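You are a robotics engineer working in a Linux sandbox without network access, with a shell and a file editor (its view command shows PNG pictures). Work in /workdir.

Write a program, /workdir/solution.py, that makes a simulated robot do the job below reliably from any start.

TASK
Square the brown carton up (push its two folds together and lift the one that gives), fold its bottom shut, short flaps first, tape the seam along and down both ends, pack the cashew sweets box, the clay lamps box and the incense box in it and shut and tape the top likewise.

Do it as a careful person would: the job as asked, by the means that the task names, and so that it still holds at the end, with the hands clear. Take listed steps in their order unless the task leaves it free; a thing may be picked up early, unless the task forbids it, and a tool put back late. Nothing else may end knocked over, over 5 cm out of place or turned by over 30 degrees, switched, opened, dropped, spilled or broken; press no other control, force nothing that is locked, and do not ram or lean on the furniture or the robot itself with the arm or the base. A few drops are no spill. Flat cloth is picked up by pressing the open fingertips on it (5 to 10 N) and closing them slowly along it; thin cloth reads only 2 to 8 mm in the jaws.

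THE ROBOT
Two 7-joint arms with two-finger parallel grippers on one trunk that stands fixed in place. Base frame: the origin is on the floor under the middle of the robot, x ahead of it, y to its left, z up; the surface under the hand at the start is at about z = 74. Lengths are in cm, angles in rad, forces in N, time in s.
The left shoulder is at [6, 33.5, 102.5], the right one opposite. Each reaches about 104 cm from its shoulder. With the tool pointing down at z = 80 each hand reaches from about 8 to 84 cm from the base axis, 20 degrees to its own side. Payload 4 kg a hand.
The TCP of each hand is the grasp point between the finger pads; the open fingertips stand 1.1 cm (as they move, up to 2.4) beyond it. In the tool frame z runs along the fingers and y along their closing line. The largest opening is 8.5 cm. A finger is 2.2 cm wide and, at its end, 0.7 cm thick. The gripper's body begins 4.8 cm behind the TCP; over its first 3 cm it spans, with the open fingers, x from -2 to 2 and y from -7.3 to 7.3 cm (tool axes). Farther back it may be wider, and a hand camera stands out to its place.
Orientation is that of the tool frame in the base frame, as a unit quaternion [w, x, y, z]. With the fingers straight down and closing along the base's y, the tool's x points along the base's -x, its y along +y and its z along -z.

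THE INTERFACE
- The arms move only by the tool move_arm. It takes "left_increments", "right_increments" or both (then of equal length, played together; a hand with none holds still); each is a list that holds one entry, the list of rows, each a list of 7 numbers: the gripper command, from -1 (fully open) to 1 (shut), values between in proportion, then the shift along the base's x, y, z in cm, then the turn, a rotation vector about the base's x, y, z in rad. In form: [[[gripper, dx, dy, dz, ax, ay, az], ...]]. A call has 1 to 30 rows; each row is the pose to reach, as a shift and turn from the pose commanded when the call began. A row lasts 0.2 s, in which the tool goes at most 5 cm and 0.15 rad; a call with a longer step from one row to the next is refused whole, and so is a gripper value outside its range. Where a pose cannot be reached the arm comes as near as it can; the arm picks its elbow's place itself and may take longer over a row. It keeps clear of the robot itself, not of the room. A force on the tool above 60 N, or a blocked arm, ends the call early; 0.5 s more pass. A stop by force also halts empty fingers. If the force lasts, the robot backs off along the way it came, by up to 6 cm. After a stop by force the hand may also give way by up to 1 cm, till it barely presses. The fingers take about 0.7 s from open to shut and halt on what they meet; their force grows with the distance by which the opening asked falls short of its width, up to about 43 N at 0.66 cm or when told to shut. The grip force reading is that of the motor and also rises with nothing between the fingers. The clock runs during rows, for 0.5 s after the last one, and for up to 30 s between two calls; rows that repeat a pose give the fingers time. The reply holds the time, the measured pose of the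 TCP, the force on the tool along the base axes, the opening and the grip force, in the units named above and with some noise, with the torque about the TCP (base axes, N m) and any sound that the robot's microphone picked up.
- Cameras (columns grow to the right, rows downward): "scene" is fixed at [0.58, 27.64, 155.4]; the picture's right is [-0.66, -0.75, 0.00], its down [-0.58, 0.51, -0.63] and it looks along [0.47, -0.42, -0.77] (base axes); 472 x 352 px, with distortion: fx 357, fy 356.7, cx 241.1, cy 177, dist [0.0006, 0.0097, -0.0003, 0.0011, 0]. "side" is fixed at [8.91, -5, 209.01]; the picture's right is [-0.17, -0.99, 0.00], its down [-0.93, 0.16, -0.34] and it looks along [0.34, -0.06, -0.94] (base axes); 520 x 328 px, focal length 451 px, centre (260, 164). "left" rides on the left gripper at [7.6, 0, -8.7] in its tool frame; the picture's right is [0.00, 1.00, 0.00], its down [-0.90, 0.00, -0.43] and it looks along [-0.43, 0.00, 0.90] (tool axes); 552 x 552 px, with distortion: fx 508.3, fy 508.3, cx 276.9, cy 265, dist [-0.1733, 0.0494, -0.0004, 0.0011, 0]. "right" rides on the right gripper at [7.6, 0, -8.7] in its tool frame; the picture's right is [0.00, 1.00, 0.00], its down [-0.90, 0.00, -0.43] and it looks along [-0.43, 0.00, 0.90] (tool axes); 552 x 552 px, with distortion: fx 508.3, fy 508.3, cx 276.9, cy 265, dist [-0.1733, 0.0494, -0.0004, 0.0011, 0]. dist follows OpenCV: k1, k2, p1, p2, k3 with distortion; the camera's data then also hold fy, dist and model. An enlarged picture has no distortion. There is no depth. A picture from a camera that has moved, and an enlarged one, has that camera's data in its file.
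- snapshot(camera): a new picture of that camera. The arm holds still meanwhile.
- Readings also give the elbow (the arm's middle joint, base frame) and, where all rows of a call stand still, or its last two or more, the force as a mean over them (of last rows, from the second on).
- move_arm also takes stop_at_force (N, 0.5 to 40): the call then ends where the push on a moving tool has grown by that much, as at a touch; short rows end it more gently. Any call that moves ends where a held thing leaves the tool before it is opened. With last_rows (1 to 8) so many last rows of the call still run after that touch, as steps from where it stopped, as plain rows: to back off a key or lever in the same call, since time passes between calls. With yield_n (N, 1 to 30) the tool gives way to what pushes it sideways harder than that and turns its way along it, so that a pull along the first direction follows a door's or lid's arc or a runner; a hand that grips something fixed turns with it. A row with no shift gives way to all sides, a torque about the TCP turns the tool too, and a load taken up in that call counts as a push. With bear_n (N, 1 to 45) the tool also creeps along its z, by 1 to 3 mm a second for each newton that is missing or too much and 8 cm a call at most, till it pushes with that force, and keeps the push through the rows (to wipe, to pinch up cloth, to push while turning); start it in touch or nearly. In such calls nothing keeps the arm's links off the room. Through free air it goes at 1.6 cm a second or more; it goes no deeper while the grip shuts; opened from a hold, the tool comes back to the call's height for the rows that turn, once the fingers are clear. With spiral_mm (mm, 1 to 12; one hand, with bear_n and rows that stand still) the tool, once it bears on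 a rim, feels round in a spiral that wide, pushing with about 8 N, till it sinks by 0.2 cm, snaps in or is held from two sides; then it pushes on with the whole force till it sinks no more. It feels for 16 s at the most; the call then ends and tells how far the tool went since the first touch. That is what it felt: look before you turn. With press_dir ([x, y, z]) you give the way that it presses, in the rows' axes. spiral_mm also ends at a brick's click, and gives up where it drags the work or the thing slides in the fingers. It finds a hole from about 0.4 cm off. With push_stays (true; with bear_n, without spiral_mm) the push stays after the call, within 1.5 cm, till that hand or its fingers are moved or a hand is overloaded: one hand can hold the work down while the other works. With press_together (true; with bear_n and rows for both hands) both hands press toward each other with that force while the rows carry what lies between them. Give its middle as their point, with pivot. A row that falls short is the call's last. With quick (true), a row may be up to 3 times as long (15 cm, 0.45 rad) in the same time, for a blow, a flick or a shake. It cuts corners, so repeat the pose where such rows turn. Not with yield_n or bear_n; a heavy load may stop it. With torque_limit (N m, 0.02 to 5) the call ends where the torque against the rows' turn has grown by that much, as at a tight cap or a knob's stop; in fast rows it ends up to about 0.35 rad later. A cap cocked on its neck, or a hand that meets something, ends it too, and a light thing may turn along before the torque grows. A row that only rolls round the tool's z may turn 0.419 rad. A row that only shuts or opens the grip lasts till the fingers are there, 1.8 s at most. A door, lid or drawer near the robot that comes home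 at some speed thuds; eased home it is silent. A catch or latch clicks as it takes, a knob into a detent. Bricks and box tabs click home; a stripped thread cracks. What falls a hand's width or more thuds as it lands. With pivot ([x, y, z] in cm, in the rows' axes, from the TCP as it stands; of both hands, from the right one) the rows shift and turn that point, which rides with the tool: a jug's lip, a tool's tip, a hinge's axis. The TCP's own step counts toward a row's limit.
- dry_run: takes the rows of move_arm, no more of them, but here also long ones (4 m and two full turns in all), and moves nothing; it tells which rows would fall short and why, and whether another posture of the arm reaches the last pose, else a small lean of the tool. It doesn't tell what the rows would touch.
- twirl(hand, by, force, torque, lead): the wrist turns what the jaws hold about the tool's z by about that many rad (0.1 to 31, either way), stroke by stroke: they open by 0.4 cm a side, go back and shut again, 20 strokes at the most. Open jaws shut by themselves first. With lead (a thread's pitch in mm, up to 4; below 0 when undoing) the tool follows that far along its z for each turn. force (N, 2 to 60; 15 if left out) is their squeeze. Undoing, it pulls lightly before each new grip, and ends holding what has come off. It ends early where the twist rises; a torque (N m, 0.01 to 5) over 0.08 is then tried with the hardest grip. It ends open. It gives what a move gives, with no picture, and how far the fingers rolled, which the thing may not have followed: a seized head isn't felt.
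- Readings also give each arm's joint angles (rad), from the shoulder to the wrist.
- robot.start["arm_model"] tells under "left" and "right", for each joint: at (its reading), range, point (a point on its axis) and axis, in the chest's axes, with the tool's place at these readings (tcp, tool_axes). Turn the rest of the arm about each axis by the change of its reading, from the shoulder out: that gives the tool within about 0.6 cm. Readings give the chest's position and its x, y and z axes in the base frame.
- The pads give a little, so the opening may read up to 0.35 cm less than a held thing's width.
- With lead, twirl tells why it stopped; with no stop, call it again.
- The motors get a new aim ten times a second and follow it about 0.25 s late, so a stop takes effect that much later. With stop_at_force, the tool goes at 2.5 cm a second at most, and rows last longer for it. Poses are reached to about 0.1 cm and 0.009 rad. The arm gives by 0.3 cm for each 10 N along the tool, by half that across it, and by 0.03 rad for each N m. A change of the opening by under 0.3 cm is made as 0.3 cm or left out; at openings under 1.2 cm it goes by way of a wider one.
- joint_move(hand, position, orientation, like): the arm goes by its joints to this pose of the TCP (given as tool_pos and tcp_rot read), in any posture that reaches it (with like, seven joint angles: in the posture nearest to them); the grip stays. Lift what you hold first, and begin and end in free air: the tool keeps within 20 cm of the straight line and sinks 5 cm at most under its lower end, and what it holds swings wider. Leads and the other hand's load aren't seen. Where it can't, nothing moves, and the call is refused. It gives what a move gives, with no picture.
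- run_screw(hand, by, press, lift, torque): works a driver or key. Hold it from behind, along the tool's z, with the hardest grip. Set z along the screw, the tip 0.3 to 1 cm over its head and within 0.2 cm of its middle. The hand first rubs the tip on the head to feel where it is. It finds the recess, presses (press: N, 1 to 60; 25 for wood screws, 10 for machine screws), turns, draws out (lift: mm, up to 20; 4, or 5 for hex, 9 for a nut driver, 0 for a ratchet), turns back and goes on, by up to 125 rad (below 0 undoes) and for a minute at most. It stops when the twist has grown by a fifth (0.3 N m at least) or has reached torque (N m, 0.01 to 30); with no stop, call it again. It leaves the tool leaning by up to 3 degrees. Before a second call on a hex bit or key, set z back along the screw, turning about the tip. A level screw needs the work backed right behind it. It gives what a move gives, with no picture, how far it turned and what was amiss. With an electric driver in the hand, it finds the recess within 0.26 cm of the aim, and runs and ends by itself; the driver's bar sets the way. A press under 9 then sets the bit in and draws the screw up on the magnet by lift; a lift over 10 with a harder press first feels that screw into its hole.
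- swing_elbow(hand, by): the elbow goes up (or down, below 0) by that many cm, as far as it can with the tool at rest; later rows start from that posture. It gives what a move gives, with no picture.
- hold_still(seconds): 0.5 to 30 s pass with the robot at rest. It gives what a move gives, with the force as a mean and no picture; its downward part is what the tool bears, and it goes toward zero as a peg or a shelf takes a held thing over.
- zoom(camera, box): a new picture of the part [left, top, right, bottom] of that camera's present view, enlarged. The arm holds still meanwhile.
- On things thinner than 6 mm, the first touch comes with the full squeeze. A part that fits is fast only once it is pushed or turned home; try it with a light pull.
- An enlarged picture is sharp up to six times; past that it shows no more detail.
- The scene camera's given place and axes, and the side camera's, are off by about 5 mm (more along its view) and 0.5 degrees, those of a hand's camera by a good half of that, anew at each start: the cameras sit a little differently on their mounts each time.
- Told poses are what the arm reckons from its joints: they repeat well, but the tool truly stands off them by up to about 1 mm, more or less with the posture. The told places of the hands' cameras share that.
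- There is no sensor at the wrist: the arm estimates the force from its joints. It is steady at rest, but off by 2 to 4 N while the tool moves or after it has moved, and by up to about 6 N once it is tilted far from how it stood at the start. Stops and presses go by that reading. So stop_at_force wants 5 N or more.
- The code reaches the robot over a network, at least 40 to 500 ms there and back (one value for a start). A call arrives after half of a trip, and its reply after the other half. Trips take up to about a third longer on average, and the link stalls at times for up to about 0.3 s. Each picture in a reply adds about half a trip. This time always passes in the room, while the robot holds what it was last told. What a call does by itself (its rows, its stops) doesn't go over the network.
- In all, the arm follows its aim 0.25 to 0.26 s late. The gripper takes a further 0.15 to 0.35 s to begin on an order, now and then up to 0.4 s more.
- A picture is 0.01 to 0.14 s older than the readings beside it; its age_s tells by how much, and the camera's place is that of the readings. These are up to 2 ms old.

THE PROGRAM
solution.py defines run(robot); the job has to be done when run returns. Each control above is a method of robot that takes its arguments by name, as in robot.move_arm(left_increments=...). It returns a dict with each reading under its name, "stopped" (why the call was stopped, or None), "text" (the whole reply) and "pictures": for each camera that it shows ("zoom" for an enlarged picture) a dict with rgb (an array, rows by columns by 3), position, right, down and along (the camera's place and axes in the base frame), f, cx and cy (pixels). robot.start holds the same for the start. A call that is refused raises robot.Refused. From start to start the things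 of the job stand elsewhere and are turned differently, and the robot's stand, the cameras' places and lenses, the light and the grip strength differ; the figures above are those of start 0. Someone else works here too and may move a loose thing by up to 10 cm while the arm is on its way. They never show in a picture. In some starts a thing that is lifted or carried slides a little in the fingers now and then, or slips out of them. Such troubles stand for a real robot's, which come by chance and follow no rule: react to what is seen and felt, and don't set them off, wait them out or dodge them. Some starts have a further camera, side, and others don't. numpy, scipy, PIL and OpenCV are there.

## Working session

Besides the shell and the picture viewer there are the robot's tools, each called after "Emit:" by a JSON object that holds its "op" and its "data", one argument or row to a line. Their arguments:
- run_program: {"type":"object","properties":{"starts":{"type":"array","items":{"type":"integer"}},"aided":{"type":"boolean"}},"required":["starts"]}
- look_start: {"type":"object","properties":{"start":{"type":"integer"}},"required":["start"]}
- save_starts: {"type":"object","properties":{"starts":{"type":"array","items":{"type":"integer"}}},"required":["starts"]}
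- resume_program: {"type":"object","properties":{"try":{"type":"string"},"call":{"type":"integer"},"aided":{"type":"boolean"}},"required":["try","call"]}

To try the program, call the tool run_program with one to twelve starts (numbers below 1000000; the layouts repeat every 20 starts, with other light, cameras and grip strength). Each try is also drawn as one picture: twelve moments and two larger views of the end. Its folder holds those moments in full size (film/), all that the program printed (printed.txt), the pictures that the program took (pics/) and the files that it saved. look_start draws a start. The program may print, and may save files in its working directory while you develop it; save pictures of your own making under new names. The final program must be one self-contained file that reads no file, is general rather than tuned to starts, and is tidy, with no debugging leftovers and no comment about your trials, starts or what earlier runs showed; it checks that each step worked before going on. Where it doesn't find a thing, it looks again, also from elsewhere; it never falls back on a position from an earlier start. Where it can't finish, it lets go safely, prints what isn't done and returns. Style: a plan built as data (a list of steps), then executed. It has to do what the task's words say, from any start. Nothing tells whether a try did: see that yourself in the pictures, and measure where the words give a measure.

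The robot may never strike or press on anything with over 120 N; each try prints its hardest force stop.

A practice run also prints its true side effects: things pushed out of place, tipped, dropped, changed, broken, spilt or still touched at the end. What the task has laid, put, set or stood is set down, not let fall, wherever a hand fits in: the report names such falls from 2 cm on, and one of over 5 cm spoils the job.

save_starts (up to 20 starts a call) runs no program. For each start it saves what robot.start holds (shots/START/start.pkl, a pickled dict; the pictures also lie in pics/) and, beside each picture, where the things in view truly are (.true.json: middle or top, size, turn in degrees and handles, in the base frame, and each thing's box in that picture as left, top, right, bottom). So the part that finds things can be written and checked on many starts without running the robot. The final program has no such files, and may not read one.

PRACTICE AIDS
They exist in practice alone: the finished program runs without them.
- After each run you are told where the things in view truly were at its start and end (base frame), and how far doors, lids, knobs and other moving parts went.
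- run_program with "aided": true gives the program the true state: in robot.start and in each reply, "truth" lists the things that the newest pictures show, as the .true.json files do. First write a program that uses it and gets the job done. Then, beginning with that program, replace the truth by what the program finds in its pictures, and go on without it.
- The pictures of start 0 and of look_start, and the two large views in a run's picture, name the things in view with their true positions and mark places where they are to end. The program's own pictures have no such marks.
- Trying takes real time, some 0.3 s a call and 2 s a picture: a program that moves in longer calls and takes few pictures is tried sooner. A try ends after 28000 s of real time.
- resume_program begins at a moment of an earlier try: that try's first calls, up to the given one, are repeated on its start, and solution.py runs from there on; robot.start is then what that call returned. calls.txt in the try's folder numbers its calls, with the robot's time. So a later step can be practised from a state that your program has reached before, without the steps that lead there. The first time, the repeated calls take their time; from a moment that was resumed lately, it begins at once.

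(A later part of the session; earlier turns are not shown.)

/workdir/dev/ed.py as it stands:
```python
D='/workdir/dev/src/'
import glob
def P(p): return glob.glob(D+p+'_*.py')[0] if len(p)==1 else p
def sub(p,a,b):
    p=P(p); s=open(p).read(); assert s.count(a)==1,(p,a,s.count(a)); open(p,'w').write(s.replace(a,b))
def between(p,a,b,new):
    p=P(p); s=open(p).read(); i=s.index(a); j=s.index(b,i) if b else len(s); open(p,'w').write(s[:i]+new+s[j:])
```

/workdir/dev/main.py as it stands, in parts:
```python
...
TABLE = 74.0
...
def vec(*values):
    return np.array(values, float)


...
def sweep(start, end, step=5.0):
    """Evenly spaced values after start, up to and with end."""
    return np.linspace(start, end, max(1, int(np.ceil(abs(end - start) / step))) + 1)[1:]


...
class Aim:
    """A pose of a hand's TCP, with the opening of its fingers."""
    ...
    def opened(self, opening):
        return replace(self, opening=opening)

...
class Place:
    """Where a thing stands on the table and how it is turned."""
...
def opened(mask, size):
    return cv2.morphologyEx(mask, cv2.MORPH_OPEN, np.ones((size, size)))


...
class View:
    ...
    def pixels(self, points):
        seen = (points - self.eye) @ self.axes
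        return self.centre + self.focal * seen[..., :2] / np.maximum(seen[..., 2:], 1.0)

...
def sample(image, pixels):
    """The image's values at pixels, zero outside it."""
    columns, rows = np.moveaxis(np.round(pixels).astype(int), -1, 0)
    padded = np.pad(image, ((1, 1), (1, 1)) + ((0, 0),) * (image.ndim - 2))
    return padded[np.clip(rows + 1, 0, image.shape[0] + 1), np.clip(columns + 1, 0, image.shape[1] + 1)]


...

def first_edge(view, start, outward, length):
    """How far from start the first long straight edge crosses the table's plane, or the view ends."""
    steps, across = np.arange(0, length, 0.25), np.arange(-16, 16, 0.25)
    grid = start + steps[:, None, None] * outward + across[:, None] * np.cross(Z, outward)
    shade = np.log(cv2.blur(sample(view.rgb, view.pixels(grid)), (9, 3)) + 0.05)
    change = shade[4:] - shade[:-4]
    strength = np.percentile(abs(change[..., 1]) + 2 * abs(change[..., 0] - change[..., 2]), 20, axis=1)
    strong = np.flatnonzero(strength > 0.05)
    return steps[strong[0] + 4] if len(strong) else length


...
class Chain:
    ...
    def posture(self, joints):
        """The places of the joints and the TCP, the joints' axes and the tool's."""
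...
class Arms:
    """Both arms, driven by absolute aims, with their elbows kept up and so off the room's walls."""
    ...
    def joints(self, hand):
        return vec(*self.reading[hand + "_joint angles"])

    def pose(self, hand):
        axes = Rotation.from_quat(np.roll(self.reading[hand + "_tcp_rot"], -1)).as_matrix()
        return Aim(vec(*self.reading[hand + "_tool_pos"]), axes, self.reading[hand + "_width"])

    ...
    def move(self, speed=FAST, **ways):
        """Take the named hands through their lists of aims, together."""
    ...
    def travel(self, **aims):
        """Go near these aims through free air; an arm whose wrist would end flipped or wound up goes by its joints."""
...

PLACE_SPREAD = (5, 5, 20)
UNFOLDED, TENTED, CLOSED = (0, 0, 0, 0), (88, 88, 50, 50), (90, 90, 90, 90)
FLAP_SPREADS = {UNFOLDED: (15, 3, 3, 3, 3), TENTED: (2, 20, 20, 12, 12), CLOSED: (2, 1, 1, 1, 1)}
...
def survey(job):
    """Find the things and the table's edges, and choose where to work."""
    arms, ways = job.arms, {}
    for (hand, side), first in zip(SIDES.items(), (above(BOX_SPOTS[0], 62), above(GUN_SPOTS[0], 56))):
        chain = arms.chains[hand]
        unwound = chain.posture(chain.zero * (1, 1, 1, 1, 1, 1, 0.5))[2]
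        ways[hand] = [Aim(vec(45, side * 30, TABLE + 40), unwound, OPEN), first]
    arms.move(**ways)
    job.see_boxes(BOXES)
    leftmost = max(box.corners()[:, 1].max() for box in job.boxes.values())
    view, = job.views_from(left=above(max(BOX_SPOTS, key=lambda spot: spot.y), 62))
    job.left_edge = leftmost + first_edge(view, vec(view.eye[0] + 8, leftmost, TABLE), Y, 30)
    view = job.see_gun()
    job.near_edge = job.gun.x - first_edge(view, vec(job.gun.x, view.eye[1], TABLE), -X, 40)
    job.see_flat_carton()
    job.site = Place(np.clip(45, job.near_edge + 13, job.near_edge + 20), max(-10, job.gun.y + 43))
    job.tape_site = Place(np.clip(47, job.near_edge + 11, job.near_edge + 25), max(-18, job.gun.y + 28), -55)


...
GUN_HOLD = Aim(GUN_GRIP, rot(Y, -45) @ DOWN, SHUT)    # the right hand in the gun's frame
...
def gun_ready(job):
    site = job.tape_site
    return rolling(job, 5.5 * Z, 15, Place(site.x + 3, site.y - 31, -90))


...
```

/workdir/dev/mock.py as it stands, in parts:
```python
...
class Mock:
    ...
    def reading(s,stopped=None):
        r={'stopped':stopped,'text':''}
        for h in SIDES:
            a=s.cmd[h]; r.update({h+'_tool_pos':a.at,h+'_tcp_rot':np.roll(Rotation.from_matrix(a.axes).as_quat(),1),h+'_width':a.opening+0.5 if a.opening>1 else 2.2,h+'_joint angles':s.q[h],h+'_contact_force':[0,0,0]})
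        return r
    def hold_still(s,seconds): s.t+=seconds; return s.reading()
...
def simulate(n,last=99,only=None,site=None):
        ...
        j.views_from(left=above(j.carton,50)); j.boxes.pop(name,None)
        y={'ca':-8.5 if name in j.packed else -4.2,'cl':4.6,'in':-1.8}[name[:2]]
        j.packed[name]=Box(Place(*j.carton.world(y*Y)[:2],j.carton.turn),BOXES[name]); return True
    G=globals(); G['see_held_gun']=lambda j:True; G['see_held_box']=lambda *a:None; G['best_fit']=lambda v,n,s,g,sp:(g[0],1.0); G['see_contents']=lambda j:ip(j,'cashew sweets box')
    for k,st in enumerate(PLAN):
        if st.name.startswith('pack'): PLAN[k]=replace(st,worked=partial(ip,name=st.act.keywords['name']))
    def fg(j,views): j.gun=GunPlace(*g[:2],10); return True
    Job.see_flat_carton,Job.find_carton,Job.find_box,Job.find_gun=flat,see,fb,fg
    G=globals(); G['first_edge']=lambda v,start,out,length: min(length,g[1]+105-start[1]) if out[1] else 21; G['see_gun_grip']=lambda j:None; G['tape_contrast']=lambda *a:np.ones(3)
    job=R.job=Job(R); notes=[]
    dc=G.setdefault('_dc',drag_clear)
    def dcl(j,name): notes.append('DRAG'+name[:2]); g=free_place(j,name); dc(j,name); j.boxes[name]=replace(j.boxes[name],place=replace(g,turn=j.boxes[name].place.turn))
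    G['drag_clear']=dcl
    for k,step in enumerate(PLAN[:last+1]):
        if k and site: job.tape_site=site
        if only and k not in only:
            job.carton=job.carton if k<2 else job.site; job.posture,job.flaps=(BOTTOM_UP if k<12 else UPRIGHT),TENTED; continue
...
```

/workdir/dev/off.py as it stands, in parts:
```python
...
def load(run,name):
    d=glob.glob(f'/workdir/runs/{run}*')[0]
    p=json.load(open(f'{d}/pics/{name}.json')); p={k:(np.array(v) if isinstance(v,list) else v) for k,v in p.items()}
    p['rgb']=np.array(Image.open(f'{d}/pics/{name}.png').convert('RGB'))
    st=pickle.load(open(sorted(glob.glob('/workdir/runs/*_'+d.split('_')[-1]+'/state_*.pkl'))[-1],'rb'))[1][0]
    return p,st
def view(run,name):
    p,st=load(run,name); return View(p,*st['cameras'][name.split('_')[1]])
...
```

```bash
cd /workdir; cat dev/src/c_arms.py
```

```text
# ---------------------------------------------------------------- moving

FAST, STEADY, SLOW, CREEP = 23.0, 11.0, 4.0, 1.6    # cm a second
ROW_TIME, ROW_TURN, MOST_ROWS = 0.2, 0.14, 30
SIDE_STIFFNESS, DOWN_STIFFNESS = 15.0, 22.0         # N for each cm that a hand is held back
EASY_JOINTS = (0.0, 0.5, 0.0, 1.4, 0.0, 1.3, 0.0)
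LEFT_SHOULDER = vec(6, 33.5, 102.5)
UPPER_ARM, FOREARM, HAND_LENGTH = 42.1, 31.4, 31.0
CLEAR_HEIGHT = 30.0
TOUCHED = "as much as was asked"


def to_wrist(hand, aim):
    return aim.at - HAND_LENGTH * aim.axes[:, 2] - LEFT_SHOULDER * (1, SIDES[hand], 1)


def overreach(hand, aim):
    """By how many cm a wrist is too near its shoulder or too far, or tens of degrees too bent or twisted."""
    line = to_wrist(hand, aim)
    distance = np.linalg.norm(line)
    dip = angle_of((distance ** 2 + FOREARM ** 2 - UPPER_ARM ** 2) / (2 * distance * FOREARM))
    bend = angle_of(rot(unit(np.cross(Z, line)), dip) @ unit(line) @ aim.axes[:, 2])
    twist = angle_of(unit(line[:2]) @ unit(aim.axes[:2, 0]))
    return max(26.5 - distance, distance - 70, (bend - 95) / 10, (twist - 160) / 10)


class Chain:
    """An arm's joints, to foresee where its elbow goes."""

    def __init__(self, model, chest):
        self.zero, self.axes = vec(*model["at"]), np.array(model["axis"])
        self.points = np.array([*model["point"], model["tcp"]]) + chest
        self.tool_axes = np.transpose(model["tool_axes"])

    def posture(self, joints):
        """The places of the joints and the TCP, the joints' axes and the tool's."""
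        turn, points, axes = np.eye(3), [self.points[0]], []
        turns = Rotation.from_rotvec((joints - self.zero)[:, None] * self.axes).as_matrix()
        for own, axis, link in zip(turns, self.axes, np.diff(self.points, axis=0)):
            turn = turn @ own
            points.append(points[-1] + turn @ link)
            axes.append(turn @ axis)
        return np.array(points), np.array(axes), turn @ self.tool_axes

    def reaching(self, joints, aim):
        """The nearest joint angles that put the tool at a nearby aim."""
        for _ in range(2):
            points, axes, tool = self.posture(joints)
            slopes = np.hstack([np.cross(axes, points[7] - points[:7]) / 30, axes])
            error = np.r_[(aim.at - points[7]) / 30, turn_between(tool, aim.axes)]
            joints = joints + slopes @ np.linalg.solve(slopes.T @ slopes + 1e-4 * np.eye(6), error)
        return joints

    def elbow_astray(self, joints):
        """By how many degrees the elbow has swung too far from straight up; on the right it has more room."""
        shoulder, elbow, wrist = self.posture(joints)[0][[1, 3, 5]]
        side = unit(np.cross(Z, wrist - shoulder))
        swing = angle_of(side @ unit(np.cross(elbow - shoulder, wrist - shoulder)))
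        return swing - np.interp(elbow[1], [-50, -35], [65, 26])


def is_wound(joints):
    return joints[5] < 0 or max(abs(joints[[0, 2, 4]])) > 2.0 or abs(joints[6]) > 3.0


class Arms:
    """Both arms, driven by absolute aims, with their elbows kept up and so off the room's walls."""

    def __init__(self, robot):
        self.robot, self.reading = robot, robot.start
        self.chains = {hand: Chain(robot.start["arm_model"][hand], robot.start["chest position"]) for hand in SIDES}
        self.aims = {hand: self.pose(hand).opened(OPEN) for hand in SIDES}
        self.holding = dict.fromkeys(SIDES)
        self.sounds = []

    def joints(self, hand):
        return vec(*self.reading[hand + "_joint angles"])

    def pose(self, hand):
        axes = Rotation.from_quat(np.roll(self.reading[hand + "_tcp_rot"], -1)).as_matrix()
        return Aim(vec(*self.reading[hand + "_tool_pos"]), axes, self.reading[hand + "_width"])

    def force(self, hand):
        return vec(*self.reading[hand + "_contact_force"])

    def squeeze(self, leftward):
        """How hard the two hands press toward each other."""
        return (self.force("left") - self.force("right")) @ leftward / 2

    def wait(self, seconds):
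        self._note(self.robot.hold_still(seconds=seconds))

    def raise_elbow(self, hand):
        self._note(self.robot.swing_elbow(hand=hand, by=30))

    def move(self, speed=FAST, **ways):
        """Take the named hands through their lists of aims, together."""
        count = max(map(len, ways.values()))
        stages = [{hand: way[min(k, len(way) - 1)] for hand, way in ways.items()} for k in range(count)]
        while stages:
            rows = self._rows(stages, speed)
            count = min(self._rows_with_elbow_up(hand, rows[:MOST_ROWS]) for hand in ways)
            stages = rows[self._play(rows[:count]):]

    def travel(self, **aims):
        """Go near these aims through free air; an arm whose wrist would end flipped or wound up goes by its joints."""
        if all(np.linalg.norm(aim.at - self.aims[hand].at) < 2.5 and not is_wound(self.joints(hand))
               for hand, aim in aims.items()):
            return
        for hand, aim in aims.items():
            *_, joints = self._foreseen(hand, self._rows([{hand: aim}], FAST))
            if is_wound(joints):
                self.move(**{hand: [self.aims[hand].raised(CLEAR_HEIGHT)]})
                orientation = np.roll(Rotation.from_matrix(aim.axes).as_quat(), 1)
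                self._note(self.robot.joint_move(hand=hand, position=aim.raised(CLEAR_HEIGHT).at.tolist(),
                                                 orientation=orientation.tolist(), like=list(EASY_JOINTS)))
                self.aims[hand] = self.pose(hand).opened(self.aims[hand].opening)
        self.move(**{hand: [aim] for hand, aim in aims.items()})

    def move_both(self, speed, way):
        """The same, with each hand's aims given as a function of its side."""
        self.move(speed, **{hand: way(side) for hand, side in SIDES.items()})

    def shift(self, speed, **shifts):
        self.move(speed, **{hand: [self.aims[hand].shifted(by)] for hand, by in shifts.items()})

    def grip(self, hand, opening):
        self._play([{hand: self.aims[hand].opened(opening)}])

    def touch(self, force=7.0, **shifts):
        """Shift the named hands till one of them meets something; tells whether one did."""
        goals = {hand: self.aims[hand].shifted(by) for hand, by in shifts.items()}
        length = max(np.linalg.norm(by) for by in shifts.values())
        self._play(self._rows([goals], max(2.5, length / 5)), stop_at_force=force)
        if TOUCHED not in (self.reading["stopped"] or ""):
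            return False
        self.aims.update({hand: self.pose(hand).opened(goal.opening) for hand, goal in goals.items()})
        return True

    def _rows(self, stages, speed):
        rows, last = [], self.aims
        for stage in stages:
            legs = {hand: (aim.at - last[hand].at, turn_between(last[hand].axes, aim.axes))
                    for hand, aim in stage.items()}
            count = max(max(np.linalg.norm(shift) / (speed * ROW_TIME), np.linalg.norm(turn) / ROW_TURN, 1)
                        for shift, turn in legs.values())
            for part in sweep(0, 1, 1.001 / count):
                rows.append({hand: Aim(last[hand].at + part * shift,
                                       Rotation.from_rotvec(part * turn).as_matrix() @ last[hand].axes,
                                       stage[hand].opening) for hand, (shift, turn) in legs.items()})
            last = stage
        return rows

    def _rows_with_elbow_up(self, hand, rows):
        """Raise an elbow that has swung out; gives how many of the rows it then stays up for."""
        chain = self.chains[hand]
        if chain.elbow_astray(self.joints(hand)) > -8:
            self.raise_elbow(hand)
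        limit = max(0, chain.elbow_astray(self.joints(hand)) + 8)
        for count, joints in enumerate(self._foreseen(hand, rows)):
            if count > 1 and chain.elbow_astray(joints) > limit:
                return count
        return len(rows)

    def _foreseen(self, hand, rows):
        joints = self.joints(hand)
        for row in rows:
            joints = self.chains[hand].reaching(joints, row[hand])
            yield joints

    def _play(self, rows, **options):
        """Run rows as one call; gives how many of them are done."""
        for hand in rows[0]:
            start = self.aims[hand]
            options[hand + "_increments"] = [[
                [float(value) for value in (np.clip(1 - 2 * aim.opening / OPEN, -1, 1), *(aim.at - start.at),
                                            *turn_between(start.axes, aim.axes))]
                for aim in (row[hand] for row in rows)]]
        self._note(self.robot.move_arm(**options))
        self.aims.update(rows[-1])
        stop, text = self.reading["stopped"] or "", self.reading["text"]
        for hand, aim in self.aims.items():
            if "now the measured one" in text or f"{hand} hand out of reach" in text:
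                self.aims[hand] = self.pose(hand).opened(aim.opening)
        lost = re.search(r"row (\d+) \((\w+) hand\): the held thing left", text)
        if lost and self.holding[lost[2]]:
            thing, self.holding[lost[2]] = self.holding[lost[2]], None
            raise Trouble(f"the {thing} slipped out of the fingers")
        if lost:
            return int(lost[1]) - 1
        if stop and TOUCHED not in stop:
            raise Trouble(stop)
        for hand, aim in rows[-1].items():
            if np.linalg.norm(self.aims[hand].at - aim.at) > 2.0 and not stop:
                raise Trouble(f"the {hand} hand cannot reach")
        return len(rows)

    def _note(self, reading):
        self.reading = reading
        for line in re.findall(r"heard: (.*)", reading["text"]):
            self.sounds += re.findall(r"\w+", line)
```

```bash
cd /workdir; sed -n '198,238p' runs/060_start36/log.txt | sed 's/| [a-z]*=[^C?!]*/| /; s/L([^)]*)//' | cut -c1-170; ls runs/060_start36/pics | wc -l; cat dev/off.py | head -40
```

```text
== 8 tape the bottom seam
122 pic left
      fit carton (40.2,-18.0,-56.9,0.6,88.0,86.2,48.6,50.0) 0.98
   seen find_carton True (40.2,-18.0,-56.9) skew 0.6 folds (88,86,49,50)
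123 231s tape_seam:1582 F(0,-3,-0)w8.5 | C(35.4,-10.9,87.6)-146,90
124 234s press_down:1291 F(0,-0,7)w8.6 | C(35.4,-10.9,87.6)-146,90
125 235s press_down:1296 F(1,0,19)w8.7 | C(35.5,-11.0,87.6)-146,90
126 236s press_down:1296 F(2,0,22)w8.7 | C(35.5,-11.0,87.6)-146,90
127 239s tape_seam:1585 F(2,-1,21)w8.7 R(53.9,-9.6,107.2)F(-0,-0,-2)w2.2 | C(35.5,-11.0,87.6)-146,90
128 pic right
      fit tape gun (0.0,-0.2,0.0,0.3) 1.00
   seen held gun True (-4.7,-1.7,3.4) 43.6
129 241s roll:1575 F(2,-0,21)w8.7 R(51.3,-11.4,107.3)F(5,2,-3)w2.2 | C(35.5,-11.0,87.6)-146,90 ! heard: rip
130 246s roll:1575 F(2,-1,22)w8.7 R(49.4,-12.6,113.2)F(6,4,6)w2.2 | C(35.5,-11.0,87.6)-146,90 ! heard: rip, rip, rip
131 251s roll:1575 F(2,-1,22)w8.7 R(43.4,-16.4,113.3)F(2,0,12)w2.2 | C(35.5,-11.0,87.6)-146,90 ! heard: rip, rip, rip
132 253s tape_seam:1594 F(-0,-2,-1)w8.5 | C(35.4,-10.9,87.6)-146,90 ! stopped in row 4 (left hand): the held thing left the tool
133 254s tape_seam:1594 F(-0,-3,-1)w8.5 | C(35.4,-10.9,87.6)-146,90
134 257s tape_seam:1595 F(1,0,3)w6.5 | C(35.4,-10.9,87.6)-146,90
135 259s raise_elbow:540 F(-0,-1,0)w6.5 | C(35.4,-10.9,87.6)-146,90 e(18,28,142)
136 260s tape_seam:1595 F(1,-1,1)w6.5 | C(35.4,-10.9,87.6)-146,90
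137 263s raise_elbow:540 F(1,-0,-0)w6.5 | C(35.4,-10.9,87.6)-146,90 e(18,27,142)
138 264s tape_seam:1595 F(1,-0,1)w6.5 | C(35.4,-10.9,87.6)-146,90
139 265s press_down:1291 F(2,2,13)w6.6 | C(35.5,-10.9,87.6)-146,90
140 266s press_down:1296 F(-1,1,23)w6.7 | C(35.5,-11.0,87.6)-146,90
141 272s roll:1575 F(-1,1,22)w6.7 R(34.7,-22.1,112.3)F(3,-0,9)w2.2 | C(35.5,-11.0,87.6)-146,90 ! heard: rip, rip, rip
142 279s roll:1575 F(-1,1,23)w6.7 R(26.3,-27.6,109.9)F(2,-0,5)w2.2 | C(35.5,-11.0,87.6)-146,90 ! heard: rip, rip
143 285s roll:1575 F(-1,1,23)w6.7 R(19.2,-32.3,107.8)F(3,0,4)w2.2 | C(35.5,-11.0,87.6)-146,90 ! heard: rip, rip, rip
144 289s roll:1575 F(1,-1,24)w6.7 R(18.8,-32.6,105.5)F(-6,-6,-3)w2.2 | C(35.6,-11.0,87.6)-146,90 ! the right upper arm leant on something, up to 18 N
145 292s roll:1575 F(4,-0,23)w6.7 R(19.2,-32.4,102.3)F(-7,-8,-1)w2.2 | C(35.7,-11.0,87.6)-146,90
146 294s roll:1575 F(4,-0,23)w6.7 R(20.4,-31.5,104.3)F(-2,-3,-4)w2.2 | C(35.7,-11.0,87.6)-146,90
147 295s roll:1575 F(4,-0,22)w6.7 R(21.4,-30.9,105.1)F(-4,-4,-2)w2.2 | C(35.7,-11.0,87.6)-146,90 ! heard: snap
148 296s roll:1575 F(4,-1,22)w6.7 R(17.7,-33.3,109.4)F(2,-1,-4)w2.2 | C(35.7,-11.0,87.6)-146,90
149 297s tape_seam:1609 F(0,-2,0)w6.5 | C(35.5,-10.9,87.6)-146,90 ! stopped in row 4 (left hand): the held thing left the tool
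150 298s tape_seam:1609 F(-0,-0,1)w6.5 | C(35.5,-10.9,87.6)-146,90
151 300s tape_seam:1610 F(1,-1,0)w6.5 R(41.7,-49.5,98.5)F(1,1,-4)w2.2 | C(35.5,-10.9,87.6)-146,90
152 303s travel:564 F(-3,-1,-1)w8.5 | C(35.5,-10.9,87.6)-146,90
153 pic left
      fit carton (40.5,-18.0,-56.1,0.1,88.0,77.2,81.9,83.0) 0.93
   seen find_carton True (40.5,-18.0,-56.1) skew 0.1 folds (88,77,82,83)
   seen tape [0.72 0.7  0.7  0.68 0.66 0.61 0.56 0.53 0.51 0.51 0.43 0.46]
   done 8 at call 153
174
import pickle,json,glob,sys
from PIL import Image
exec(open('/workdir/dev/main.py').read())
np.set_printoptions(precision=2,suppress=True,linewidth=200)
def load(run,name):
    d=glob.glob(f'/workdir/runs/{run}*')[0]
    p=json.load(open(f'{d}/pics/{name}.json')); p={k:(np.array(v) if isinstance(v,list) else v) for k,v in p.items()}
    p['rgb']=np.array(Image.open(f'{d}/pics/{name}.png').convert('RGB'))
    st=pickle.load(open(sorted(glob.glob('/workdir/runs/*_'+d.split('_')[-1]+'/state_*.pkl'))[-1],'rb'))[1][0]
    return p,st
def view(run,name):
    p,st=load(run,name); return View(p,*st['cameras'][name.split('_')[1]])
def draw(v,name,parts,scale=1):
    im=(v.rgb*120).clip(0,255).astype(np.uint8).copy()
    im[cv2.morphologyEx(v.masks[name],cv2.MORPH_GRADIENT,np.ones((2,2)))>0]=(255,255,255)
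    im=cv2.resize(im,None,fx=scale,fy=scale)
    for p in v.outline(parts)[0]@v.pixels(np.vstack(parts)): cv2.circle(im,tuple((p*scale).round().astype(int)),1,(0,255,0),-1)
    return im
def show(*ims): cv2.imwrite('/workdir/v/a.png',np.hstack(ims)[...,::-1])
def hand_of(run,name):
    p,_=load(run,name); h=name.split('_')[1]; s=pickle.load(open(f"/workdir/shots/{int(run.split('start')[1])%20}/start.pkl",'rb'))
    R=Rotation.from_quat(np.roll(s[h+'_tcp_rot'],-1)).as_matrix(); q=s['pictures'][h]
    A=np.column_stack([p[k] for k in ('right','down','along')])@np.column_stack([q[k] for k in ('right','down','along')]).T@R
    return Aim(p['position']-A@((np.array(q['position'])-s[h+'_tool_pos'])@R),A,0)
def pics_by_call(run):
    d=glob.glob(f'/workdir/runs/{run}*')[0]
    calls=[l.split()[0] for l in open(d+'/log.txt') if re.match(r'\d+ pic (left|right)',l)]
    names=[f.split('/')[-1][:-5] for f in sorted(glob.glob(d+'/pics/*_[lr]*.json')) if '/000_' not in f]
    return dict(zip(map(int,calls),names[-len(calls):]))
```

```bash
cd /workdir; grep -o "^[0-9]* [0-9]*s [a-z_:0-9]*\|! .*" -h runs/05[2-9]*/log.txt runs/06*/log.txt | grep "^!" | sed 's/heard: \(rip\|snap\|, \)*//; s/stopped in row [0-9]* (\(left\|right\) hand): \(TOUCH\|the held thing left the tool\)//; s/[0-9]\+/N/g' | cut -c1-110 | sort | uniq -c | sort -rn | head -20; grep -l leant runs/*/log.txt; python3 - <<'E'
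import pickle,glob
for r in sorted(glob.glob('runs/05[128]_*')+glob.glob('runs/060*')):
    fs=sorted(glob.glob(f'{r}/state_*.pkl'))
    n,(j,a),c=pickle.load(open(fs[0],'rb')); g=j['gun'][2]
    print(r[5:],round(g['x']-j['near_edge'],1),round(j['left_edge']-g['y'],1),end=' | ')
E
```

```text
    773 ! 
     11 ! thud
     10 ! right hand out of reach, approached as far as the arm can: row N (row N: joint N at its end (N is at the sho
      6 ! right hand out of reach, approached as far as the arm can: row N (row N: joint N, N at its end (N is at the 
      3 !  
      2 ! thud 
      2 ! the right upper arm leant on something, up to N N
      1 ! the right upper arm leant on something, up to N N 
runs/042_start19/log.txt
runs/042_start5/log.txt
runs/046_start2/log.txt
runs/060_start36/log.txt
051_start23 20.5 105.5 | 051_start24 20.5 105.2 | 051_start31 20.5 105.2 | 051_start32 20.5 97.1 | 051_start37 20.5 102.7 | 051_start39 20.8 105.0 | 052_start20 20.5 105.3 | 052_start21 20.5 105.3 | 052_start22 20.5 105.0 | 052_start25 20.5 103.6 | 052_start26 20.5 105.3 | 052_start27 20.5 105.3 | 058_start28 20.5 105.0 | 058_start29 20.5 105.4 | 058_start30 20.5 105.5 | 058_start38 20.5 101.8 | 058_start52 20.5 97.0 | 058_start57 20.5 101.9 | 060_start33 20.5 105.0 | 060_start34 20.5 105.5 | 060_start35 20.5 105.3 | 060_start36 28.8 105.3 | 060_start43 20.5 105.0 | 060_start44 20.5 105.3 | 060_start51 20.5 105.5 | 060_start59 20.5 105.5 | 060_start72 20.5 105.2 | 
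```

```bash
cd /workdir; ls runs/060_start36/pics | head -16; python3 - <<'E'
import cv2,numpy as np,glob
ims=[cv2.imread(sorted(glob.glob(f'runs/{r}/pics/00[1-9]_right.png'))[0]) for r in ('060_start36','060_start34')]
cv2.imwrite('v/a.png',np.hstack(ims))
E
```

```text
000_left.json
000_left.png
000_right.json
000_right.png
000_scene.json
000_scene.png
000_side.json
000_side.png
003_left.json
003_left.png
005_left.json
005_left.png
006_right.json
006_right.png
008_left.json
008_left.png
```

View /workdir/v/a.png

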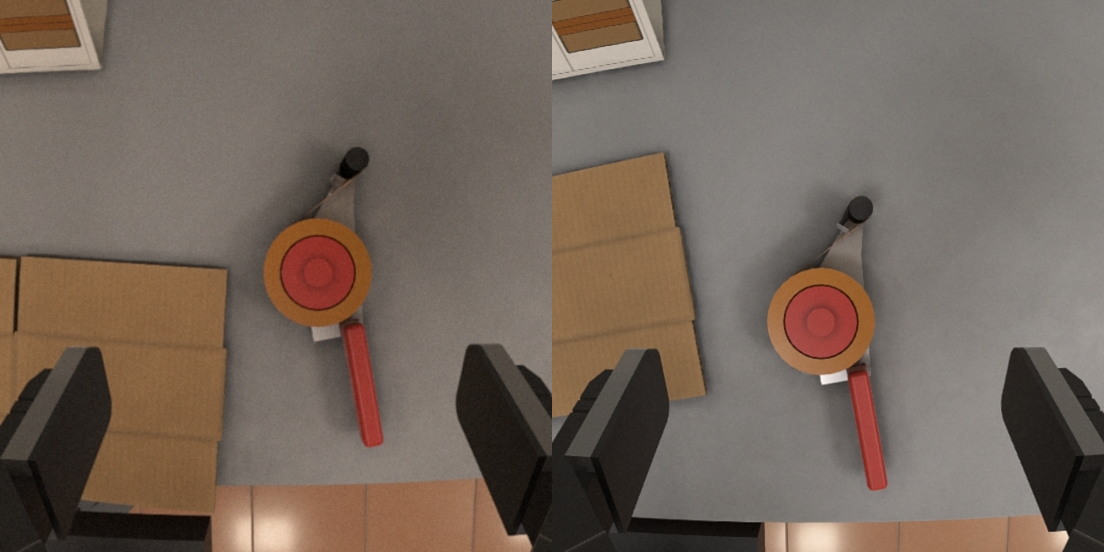

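```bash
cd /workdir; cat > dev/e13.py <<'E'
exec(open('/workdir/dev/off.py').read())
def strengths(view,start,outward,length,pc):
    steps, across = np.arange(0, length, 0.25), np.arange(-16, 16, 0.25)
    grid = start + steps[:, None, None] * outward + across[:, None] * np.cross(Z, outward)
    shade = np.log(cv2.blur(sample(view.rgb, view.pixels(grid)), (9, 3)) + 0.05)
    change = shade[4:] - shade[:-4]
    return steps[4:],np.percentile(abs(change[..., 1]) + 2 * abs(change[..., 0] - change[..., 2]), pc, axis=1)
for r in sorted(glob.glob('runs/04[23]_*')+glob.glob('runs/05[128]_*')+glob.glob('runs/060*')):
    r=r[5:]; fs=sorted(glob.glob(f'runs/{r}/state_*.pkl'))
    if not fs: continue
    n,(j,a),c=pickle.load(open(fs[0],'rb')); g=j['gun'][2]
    nm=sorted(glob.glob(f'runs/{r}/pics/00[1-9]_right.png'))[0].split('/')[-1][:-4]
    v=view(r,nm); out=r
    for pc in (20,40):
        s,t=strengths(v,vec(g['x'],v.eye[1],TABLE),-X,40,pc); out+=f'  N{pc} {t[s<19.5].max():.3f}/{t[(s>20)&(s<22.5)].max():.2f}'
    nl=[f.split('/')[-1][:-4] for f in sorted(glob.glob(f'runs/{r}/pics/00[1-9]_left.png'))]; v=view(r,[x for x in nl if x<nm][-1])
    for pc in (20,40):
        s,t=strengths(v,vec(v.eye[0]+8,g['y']+105-6,TABLE),Y,30,pc); out+=f'  L{pc} {t[s<5].max():.3f}/{t[(s>5.5)&(s<8)].max():.2f}'
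    print(out)
E
python3 dev/e13.py 2>&1 | tail -45
```

```text
042_start12  N20 0.012/1.00  N40 0.018/1.01  L20 0.000/0.00  L40 0.000/0.00
042_start19  N20 0.017/0.75  N40 0.028/1.02  L20 0.012/0.13  L40 0.017/0.16
042_start3  N20 0.014/0.82  N40 0.027/0.95  L20 0.009/0.40  L40 0.012/0.41
042_start5  N20 0.022/0.60  N40 0.061/0.82  L20 0.386/2.47  L40 0.393/2.48
043_start12  N20 0.012/0.99  N40 0.019/1.01  L20 0.000/0.00  L40 0.000/0.00
043_start19  N20 0.017/0.74  N40 0.028/1.00  L20 0.013/0.37  L40 0.019/0.38
043_start2  N20 0.019/0.84  N40 0.030/0.92  L20 0.008/0.37  L40 0.010/0.38
043_start5  N20 0.023/0.58  N40 0.061/0.83  L20 0.384/2.48  L40 0.390/2.48
051_start23  N20 0.014/0.86  N40 0.025/1.00  L20 0.011/0.42  L40 0.014/0.43
051_start24  N20 0.014/0.89  N40 0.024/1.02  L20 0.008/0.99  L40 0.011/0.99
051_start31  N20 0.023/0.82  N40 0.050/0.98  L20 0.013/0.23  L40 0.015/0.25
051_start32  N20 0.009/0.92  N40 0.014/0.93  L20 0.000/0.00  L40 0.000/0.00
051_start37  N20 0.021/0.95  N40 0.027/1.14  L20 2.995/0.00  L40 3.005/0.00
051_start39  N20 0.015/0.65  N40 0.026/0.96  L20 0.012/0.37  L40 0.016/0.38
052_start20  N20 0.018/0.93  N40 0.058/0.97  L20 0.008/0.16  L40 0.011/0.19
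052_start21  N20 0.016/0.82  N40 0.026/0.92  L20 0.009/0.16  L40 0.010/0.16
052_start22  N20 0.020/0.86  N40 0.032/0.96  L20 0.007/3.06  L40 0.009/3.09
052_start25  N20 0.027/0.60  N40 0.051/0.95  L20 0.386/2.64  L40 0.391/2.65
052_start26  N20 0.015/0.80  N40 0.051/0.95  L20 0.014/0.22  L40 0.016/0.23
052_start27  N20 0.011/0.88  N40 0.030/0.99  L20 0.010/0.17  L40 0.014/0.19
058_start28  N20 0.030/0.80  N40 0.074/0.94  L20 0.011/0.16  L40 0.013/0.24
058_start29  N20 0.040/0.99  N40 0.062/1.00  L20 0.013/0.23  L40 0.016/0.25
058_start30  N20 0.017/0.95  N40 0.052/1.01  L20 0.011/0.15  L40 0.015/0.18
058_start38  N20 0.019/0.97  N40 0.028/1.14  L20 2.991/0.00  L40 2.993/0.00
058_start52  N20 0.011/0.95  N40 0.017/0.97  L20 0.000/0.00  L40 0.000/0.00
058_start57  N20 0.015/0.92  N40 0.019/1.05  L20 2.984/0.00  L40 2.990/0.00
060_start33  N20 0.012/0.95  N40 0.019/0.97  L20 0.013/0.18  L40 0.017/0.20
060_start34  N20 0.015/0.76  N40 0.028/1.03  L20 0.010/0.29  L40 0.012/0.30
060_start35  N20 0.013/0.97  N40 0.020/0.99  L20 0.019/0.18  L40 0.024/0.19
060_start36  N20 0.028/0.05  N40 0.076/0.79  L20 0.009/0.54  L40 0.013/0.59
060_start43  N20 0.014/0.85  N40 0.029/0.95  L20 0.012/0.30  L40 0.015/0.33
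060_start44  N20 0.014/0.94  N40 0.026/1.07  L20 0.011/0.22  L40 0.015/0.25
060_start51  N20 0.024/0.75  N40 0.043/0.95  L20 0.009/1.24  L40 0.012/1.32
060_start59  N20 0.012/0.66  N40 0.019/0.95  L20 0.014/0.28  L40 0.016/0.29
060_start72  N20 0.008/0.91  N40 0.012/0.95  L20 0.008/0.14  L40 0.011/0.16
```

```bash
cd /workdir/dev; python3 - <<'E'
from ed import *
sub('b','def first_edge(view, start, outward, length):','def first_edge(view, start, outward, length, contrast):')
sub('b','change[..., 2]), 20, axis=1)','change[..., 2]), 40, axis=1)')
sub('b','strength > 0.05','strength > contrast')
sub('d','leftmost, TABLE), Y, 30)','leftmost, TABLE), Y, 30, 0.06)')
sub('d','''    job.near_edge = job.gun.x - first_edge(view, vec(job.gun.x, view.eye[1], TABLE), -X, 40)
''','''    job.near_edge = max(NEAREST, job.gun.x - first_edge(view, vec(job.gun.x, view.eye[1], TABLE), -X, 40, 0.3))
''')
sub('d','PLACE_SPREAD = (5, 5, 20)\n','NEAREST = 18.0    # the table is not used any nearer to the trunk\nPLACE_SPREAD = (5, 5, 20)\n')
sub('mock.py','lambda v,start,out,length:','lambda v,start,out,length,c:')
E
cd ..; cat dev/src/[a-h]_*.py > dev/main.py; cat dev/main.py - > solution.py <<'E'

np.set_printoptions(precision=2, suppress=True)
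import pickle
def run(robot):
    class R:
        start = {**robot.hold_still(seconds=0.5), 'arm_model': pickle.load(open('/workdir/shots/0/start.pkl', 'rb'))['arm_model']}
        Refused = robot.Refused
        def __getattr__(s, n): return getattr(robot, n)
    arms = Arms(R()); h = 'right'; arms.aims[h] = arms.aims[h].opened(0)
    def say(t): print(t, arms.joints(h), arms.pose(h).at, arms.reading['clock'])
    say('start')
    chain = arms.chains[h]
    def bent(bend):
        points, _, axes = chain.posture(np.r_[arms.joints(h)[:5], bend, arms.joints(h)[6]])
        return Aim(points[7], axes, arms.aims[h].opening)
    for bend in (-0.2, 0.5):
        arms.move(**{h: [bent(b) for b in sweep(arms.joints(h)[5], bend, 0.13)]}); say('bent')
    site = Place(47, -18, -55)
    class J: holds = {'right': GUN_HOLD}; tape_site = site
    arms.travel(right=gun_ready(J)); say('ready')
E
```

```text
(no output)
```

Emit:
{"op": "resume_program", "data": {
  "try": "060_start35",
  "call": 116
}}

```text
start 35: the program ran to its end; ended at 247 s after 4 calls; force stops 0; side effects: gift tape gun is still touched; picture: runs/061_start35/film.png
truly, at the start (base frame, cm): brown carton middle [52.5, -7.5, 74.2], turned -84.0 degrees; cashew sweets box middle [39.1, 22.2, 75.7], turned 168.0 degrees; brown carton inside top [48.0, -7.9, 82.8], turned -84.0 degrees; clay lamps box middle [53.1, 11.0, 75.9], turned -10.0 degrees; incense box middle [57.8, 28.4, 75.2], turned 148.0 degrees; brown carton front bottom flap middle [43.1, -8.5, 74.2], turned to 0.0 degrees (shut 90.0, open 0.0); brown carton left bottom flap middle [43.2, -4.9, 74.9], turned to 0.0 degrees (shut 90.0, open 0.0); brown carton back bottom flap middle [45.0, -25.4, 75.2],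 turned to 0.0 degrees (shut 90.0, open 0.0); brown carton left wall middle [52.1, -4.0, 74.9], turned to 2.0 degrees (shut 90.0, open 0.0); brown carton back wall middle [54.3, -24.3, 75.2], turned to 178.0 degrees (shut 90.0, open 0.0); brown carton right bottom flap middle [45.7, -28.8, 74.5], turned to -0.0 degrees (shut 90.0, open 0.0); brown carton right wall middle [54.7, -27.9, 74.5], turned to 2.0 degrees (shut 90.0, open 0.0); brown carton left top flap middle [61.0, -3.0, 74.9], turned to 0.0 degrees (shut 90.0, open 0.0); brown carton front top flap middle [61.8, -6.4, 74.2], turned to 0.0 degrees (shut 90.0, open 0.0); brown carton back top flap middle [63.6, -23.3, 75.2], turned to 0.0 degrees (shut 90.0, open 0.0); brown carton right top flap middle [63.6, -26.9, 74.5], turned to -0.0 degrees (shut 90.0, open 0.0)
truly, at the end (base frame, cm): brown carton middle [42.2, -10.8, 87.6], turned -147.0 degrees; cashew sweets box middle [42.0, 27.5, 75.7], turned 90.0 degrees; brown carton inside top [47.0, -18.1, 92.1], turned -147.0 degrees; clay lamps box middle [69.1, 38.1, 75.9], turned 0.0 degrees; incense box middle [57.8, 28.4, 75.2], turned 148.0 degrees; red tape gun middle [51.2, -49.0, 94.5], turned -1.0 degrees; brown carton front bottom flap middle [44.0, -13.6, 95.5], turned to 49.6 degrees (shut 90.0, open 0.0); brown carton back wall middle [51.8, -25.3, 87.6], turned to 90.0 degrees (shut 90.0, open 0.0); brown carton back bottom flap middle [50.0, -22.6, 95.6], turned to 48.6 degrees (shut 90.0, open 0.0); brown carton left bottom flap middle [53.6, -13.7, 92.5], turned to 87.2 degrees (shut 90.0, open 0.0); brown carton right bottom flap middle [40.4, -22.4, 92.5], turned to 87.3 degrees (shut 90.0, open 0.0); brown carton right wall middle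 [36.8, -24.8, 87.6], turned to 90.0 degrees (shut 90.0, open 0.0); brown carton back top flap middle [51.8, -25.2, 78.3], turned to 1.0 degrees (shut 90.0, open 0.0); brown carton left wall middle [57.2, -11.3, 87.6], turned to 90.0 degrees (shut 90.0, open 0.0); brown carton right top flap middle [36.8, -24.8, 78.7], turned to -0.0 degrees (shut 90.0, open 0.0); brown carton left top flap middle [57.2, -11.3, 78.7], turned to 0.0 degrees (shut 90.0, open 0.0)
truly, parts that move: brown carton front bottom flap turns from 90 (shut) to 0 (open) degrees: 0 at the start, 0 to 90.3 on the way, 49.6 at the end; brown carton left bottom flap turns from 90 (shut) to 0 (open) degrees: 0 at the start, 0 to 90 on the way, 87.2 at the end; brown carton back bottom flap turns from 90 (shut) to 0 (open) degrees: 0 at the start, -1.4 to 90.3 on the way, 48.6 at the end; brown carton left wall turns from 90 (shut) to 0 (open) degrees: 2 at the start, 2 to 134 on the way, 90 at the end; brown carton back wall turns from 90 (shut) to 0 (open) degrees: 178 at the start, 46 to 178 on the way, 90 at the end; brown carton right bottom flap turns from 90 (shut) to 0 (open) degrees: -0 at the start, -0 to 97.6 on the way, 87.3 at the end; brown carton right wall turns from 90 (shut) to 0 (open) degrees: 2 at the start, 2 to 134 on the way, 90 at the end; brown carton left top flap turns from 90 (shut) to 0 (open) degrees: 0 at the start, 0 to 0 on the way, 0 at the end
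start [-0.17  0.24  0.49  1.65  2.82 -1.13 -2.2 ] [ 46.82 -52.57 104.07] 236.2
bent [-0.1   0.25  0.59  1.66  2.67 -0.21 -2.06] [ 61.51 -70.33 119.61] 238.7
bent [-0.14  0.24  0.54  1.66  2.66  0.52 -2.05] [ 59.07 -77.26 139.93] 240.7
ready [-0.69  0.65  0.21  1.45 -0.76  1.62 -0.38] [ 48.26 -49.29  98.83] 246.7
```

```bash
cd /workdir; for r in runs/058_start* runs/060_start*; do echo -n "${r#runs/} "; grep "close_on_handle\|grasp_gun\|return_gun" $r/log.txt | grep -o "^[0-9]* [0-9]*s [a-z]*\|?rq([^)]*)" | tr '\n' ' ' | sed 's/[0-9]* [0-9]*s \(.\)[a-z]*/\1/g; s/?rq([^,]*,[^,]*,[^,]*,[^,]*,\([^,]*,[^,]*\),[^,]*)/\1/g'; echo; done
```

```text
058_start28 g -0.6,0.3 c -0.6,0.1 c -0.5,0.0 c -0.5,0.0 g -0.6,0.1 g r -0.8,0.2 r g -0.9,0.4 c -0.9,0.2 c -0.9,0.0 c -0.9,0.0 g -0.9,0.1 g r -0.9,0.2 r 
058_start29 g -1.1,0.6 c -1.3,0.4 c -1.5,0.3 c -1.5,0.3 g -1.4,0.3 g r -0.9,0.1 r g -1.0,0.5 c -1.2,0.3 c -1.2,0.1 c -1.2,0.1 g -1.2,0.2 g r -1.1,0.2 r 
058_start30 g -0.6,0.3 c -0.5,0.1 c -0.5,0.0 c -0.5,0.0 g -0.5,0.1 g r -0.7,0.1 r g -0.9,0.4 c -0.9,0.2 c -0.9,0.0 c -0.9,0.0 g -0.9,0.1 g r -1.0,0.2 r 
058_start38 g -0.5,-0.0 c -0.5,-0.2 c -0.3,-0.3 c -0.3,-0.3 g -0.4,-0.3 g r -1.0,-0.0 r -0.6,-0.4 r g c -1.9,0.7 c -2.0,0.8 c -2.0,0.8 g -2.0,0.8 g r -0.5,-0.2 r 
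058_start52 
058_start57 g -1.2,-0.0 c -0.9,-0.3 c -0.8,-0.5 c -0.8,-0.5 g 1.0,-0.5 g 0.7,0.9 r -0.3,-0.2 r g c -1.9,0.7 c -2.0,0.8 c -2.0,0.8 g -2.0,0.8 g r r g c c c g g r -0.8,-0.2 r 
060_start33 g c -1.9,0.8 c -2.0,1.1 c -2.0,1.1 g -1.9,1.1 g r -0.9,0.2 r -0.7,-0.3 r g c -1.9,0.9 c -2.0,1.1 c -2.0,1.1 g -2.0,1.1 g r -0.8,-0.4 r 
060_start34 g -1.0,0.5 c -1.2,0.2 c -1.1,-0.1 c -1.1,-0.1 g -1.1,-0.0 g r -1.4,0.1 r g c -1.5,0.7 c -1.2,-0.2 c -1.2,-0.2 g -1.2,-0.1 g r -1.6,0.4 r r r 
060_start35 g -0.9,-0.0 c -0.8,-0.3 c -0.7,-0.4 c -0.7,-0.4 g 1.1,-0.7 g 
060_start36 g -1.1,0.7 c -1.3,0.6 c -1.5,0.5 c -1.5,0.5 g -1.4,0.5 g r -1.3,0.4 r g -1.2,0.8 c -1.3,0.7 c -1.5,0.6 c -1.5,0.6 g -1.5,0.6 g r -1.0,0.3 r g -1.1,0.7 c -1.3,0.6 c -1.5,0.5 c -1.5,0.5 g -1.4,0.6 g r -1.0,0.3 r 
060_start43 g -1.1,0.4 c -1.3,-0.0 c -1.1,-0.3 c -1.1,-0.3 g 1.1,-0.1 g 0.7,0.8 r -0.2,-0.0 r g -1.3,0.6 c -1.6,0.6 c -1.8,1.2 c -1.8,1.2 g -1.7,1.2 g r -1.7,0.9 r 
060_start44 g -1.1,0.2 c -1.1,-0.1 c -0.9,-0.3 c -0.9,-0.3 g 1.0,-0.2 g 0.7,1.0 r -0.4,-0.0 r g -1.0,0.2 c -0.9,-0.1 c -0.9,-0.2 c -0.9,-0.2 g -0.9,-0.2 g r -0.6,-0.0 r 
060_start51 g -1.0,0.7 c -1.0,0.6 c -1.1,0.4 c -1.1,0.4 g -1.1,0.5 g r -0.8,0.4 r g -1.0,0.7 c -1.1,0.6 c -1.1,0.5 c -1.1,0.5 g -1.1,0.5 g r -0.7,0.3 r 
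060_start59 g -1.0,0.5 c -1.1,0.1 c -1.0,-0.1 c -1.0,-0.1 g -1.0,-0.0 g r -1.4,0.2 r g c -1.5,0.7 c -1.2,-0.2 c -1.2,-0.1 g -1.2,-0.0 g r -1.5,0.3 r 
060_start72 g -1.0,-0.3 c -0.8,-0.5 c 0.8,-0.6 c 0.7,-0.8 c 0.7,-0.8 g 0.8,-0.7 g 0.5,0.7 r 0.1,-0.4 r g -1.8,0.8 c -2.0,1.0 c -2.1,1.3 c -2.1,1.3 g -2.0,1.3 g r r g c c -2.2,1.2 c -2.2,1.2 g g r -0.4,-0.5 r 
```

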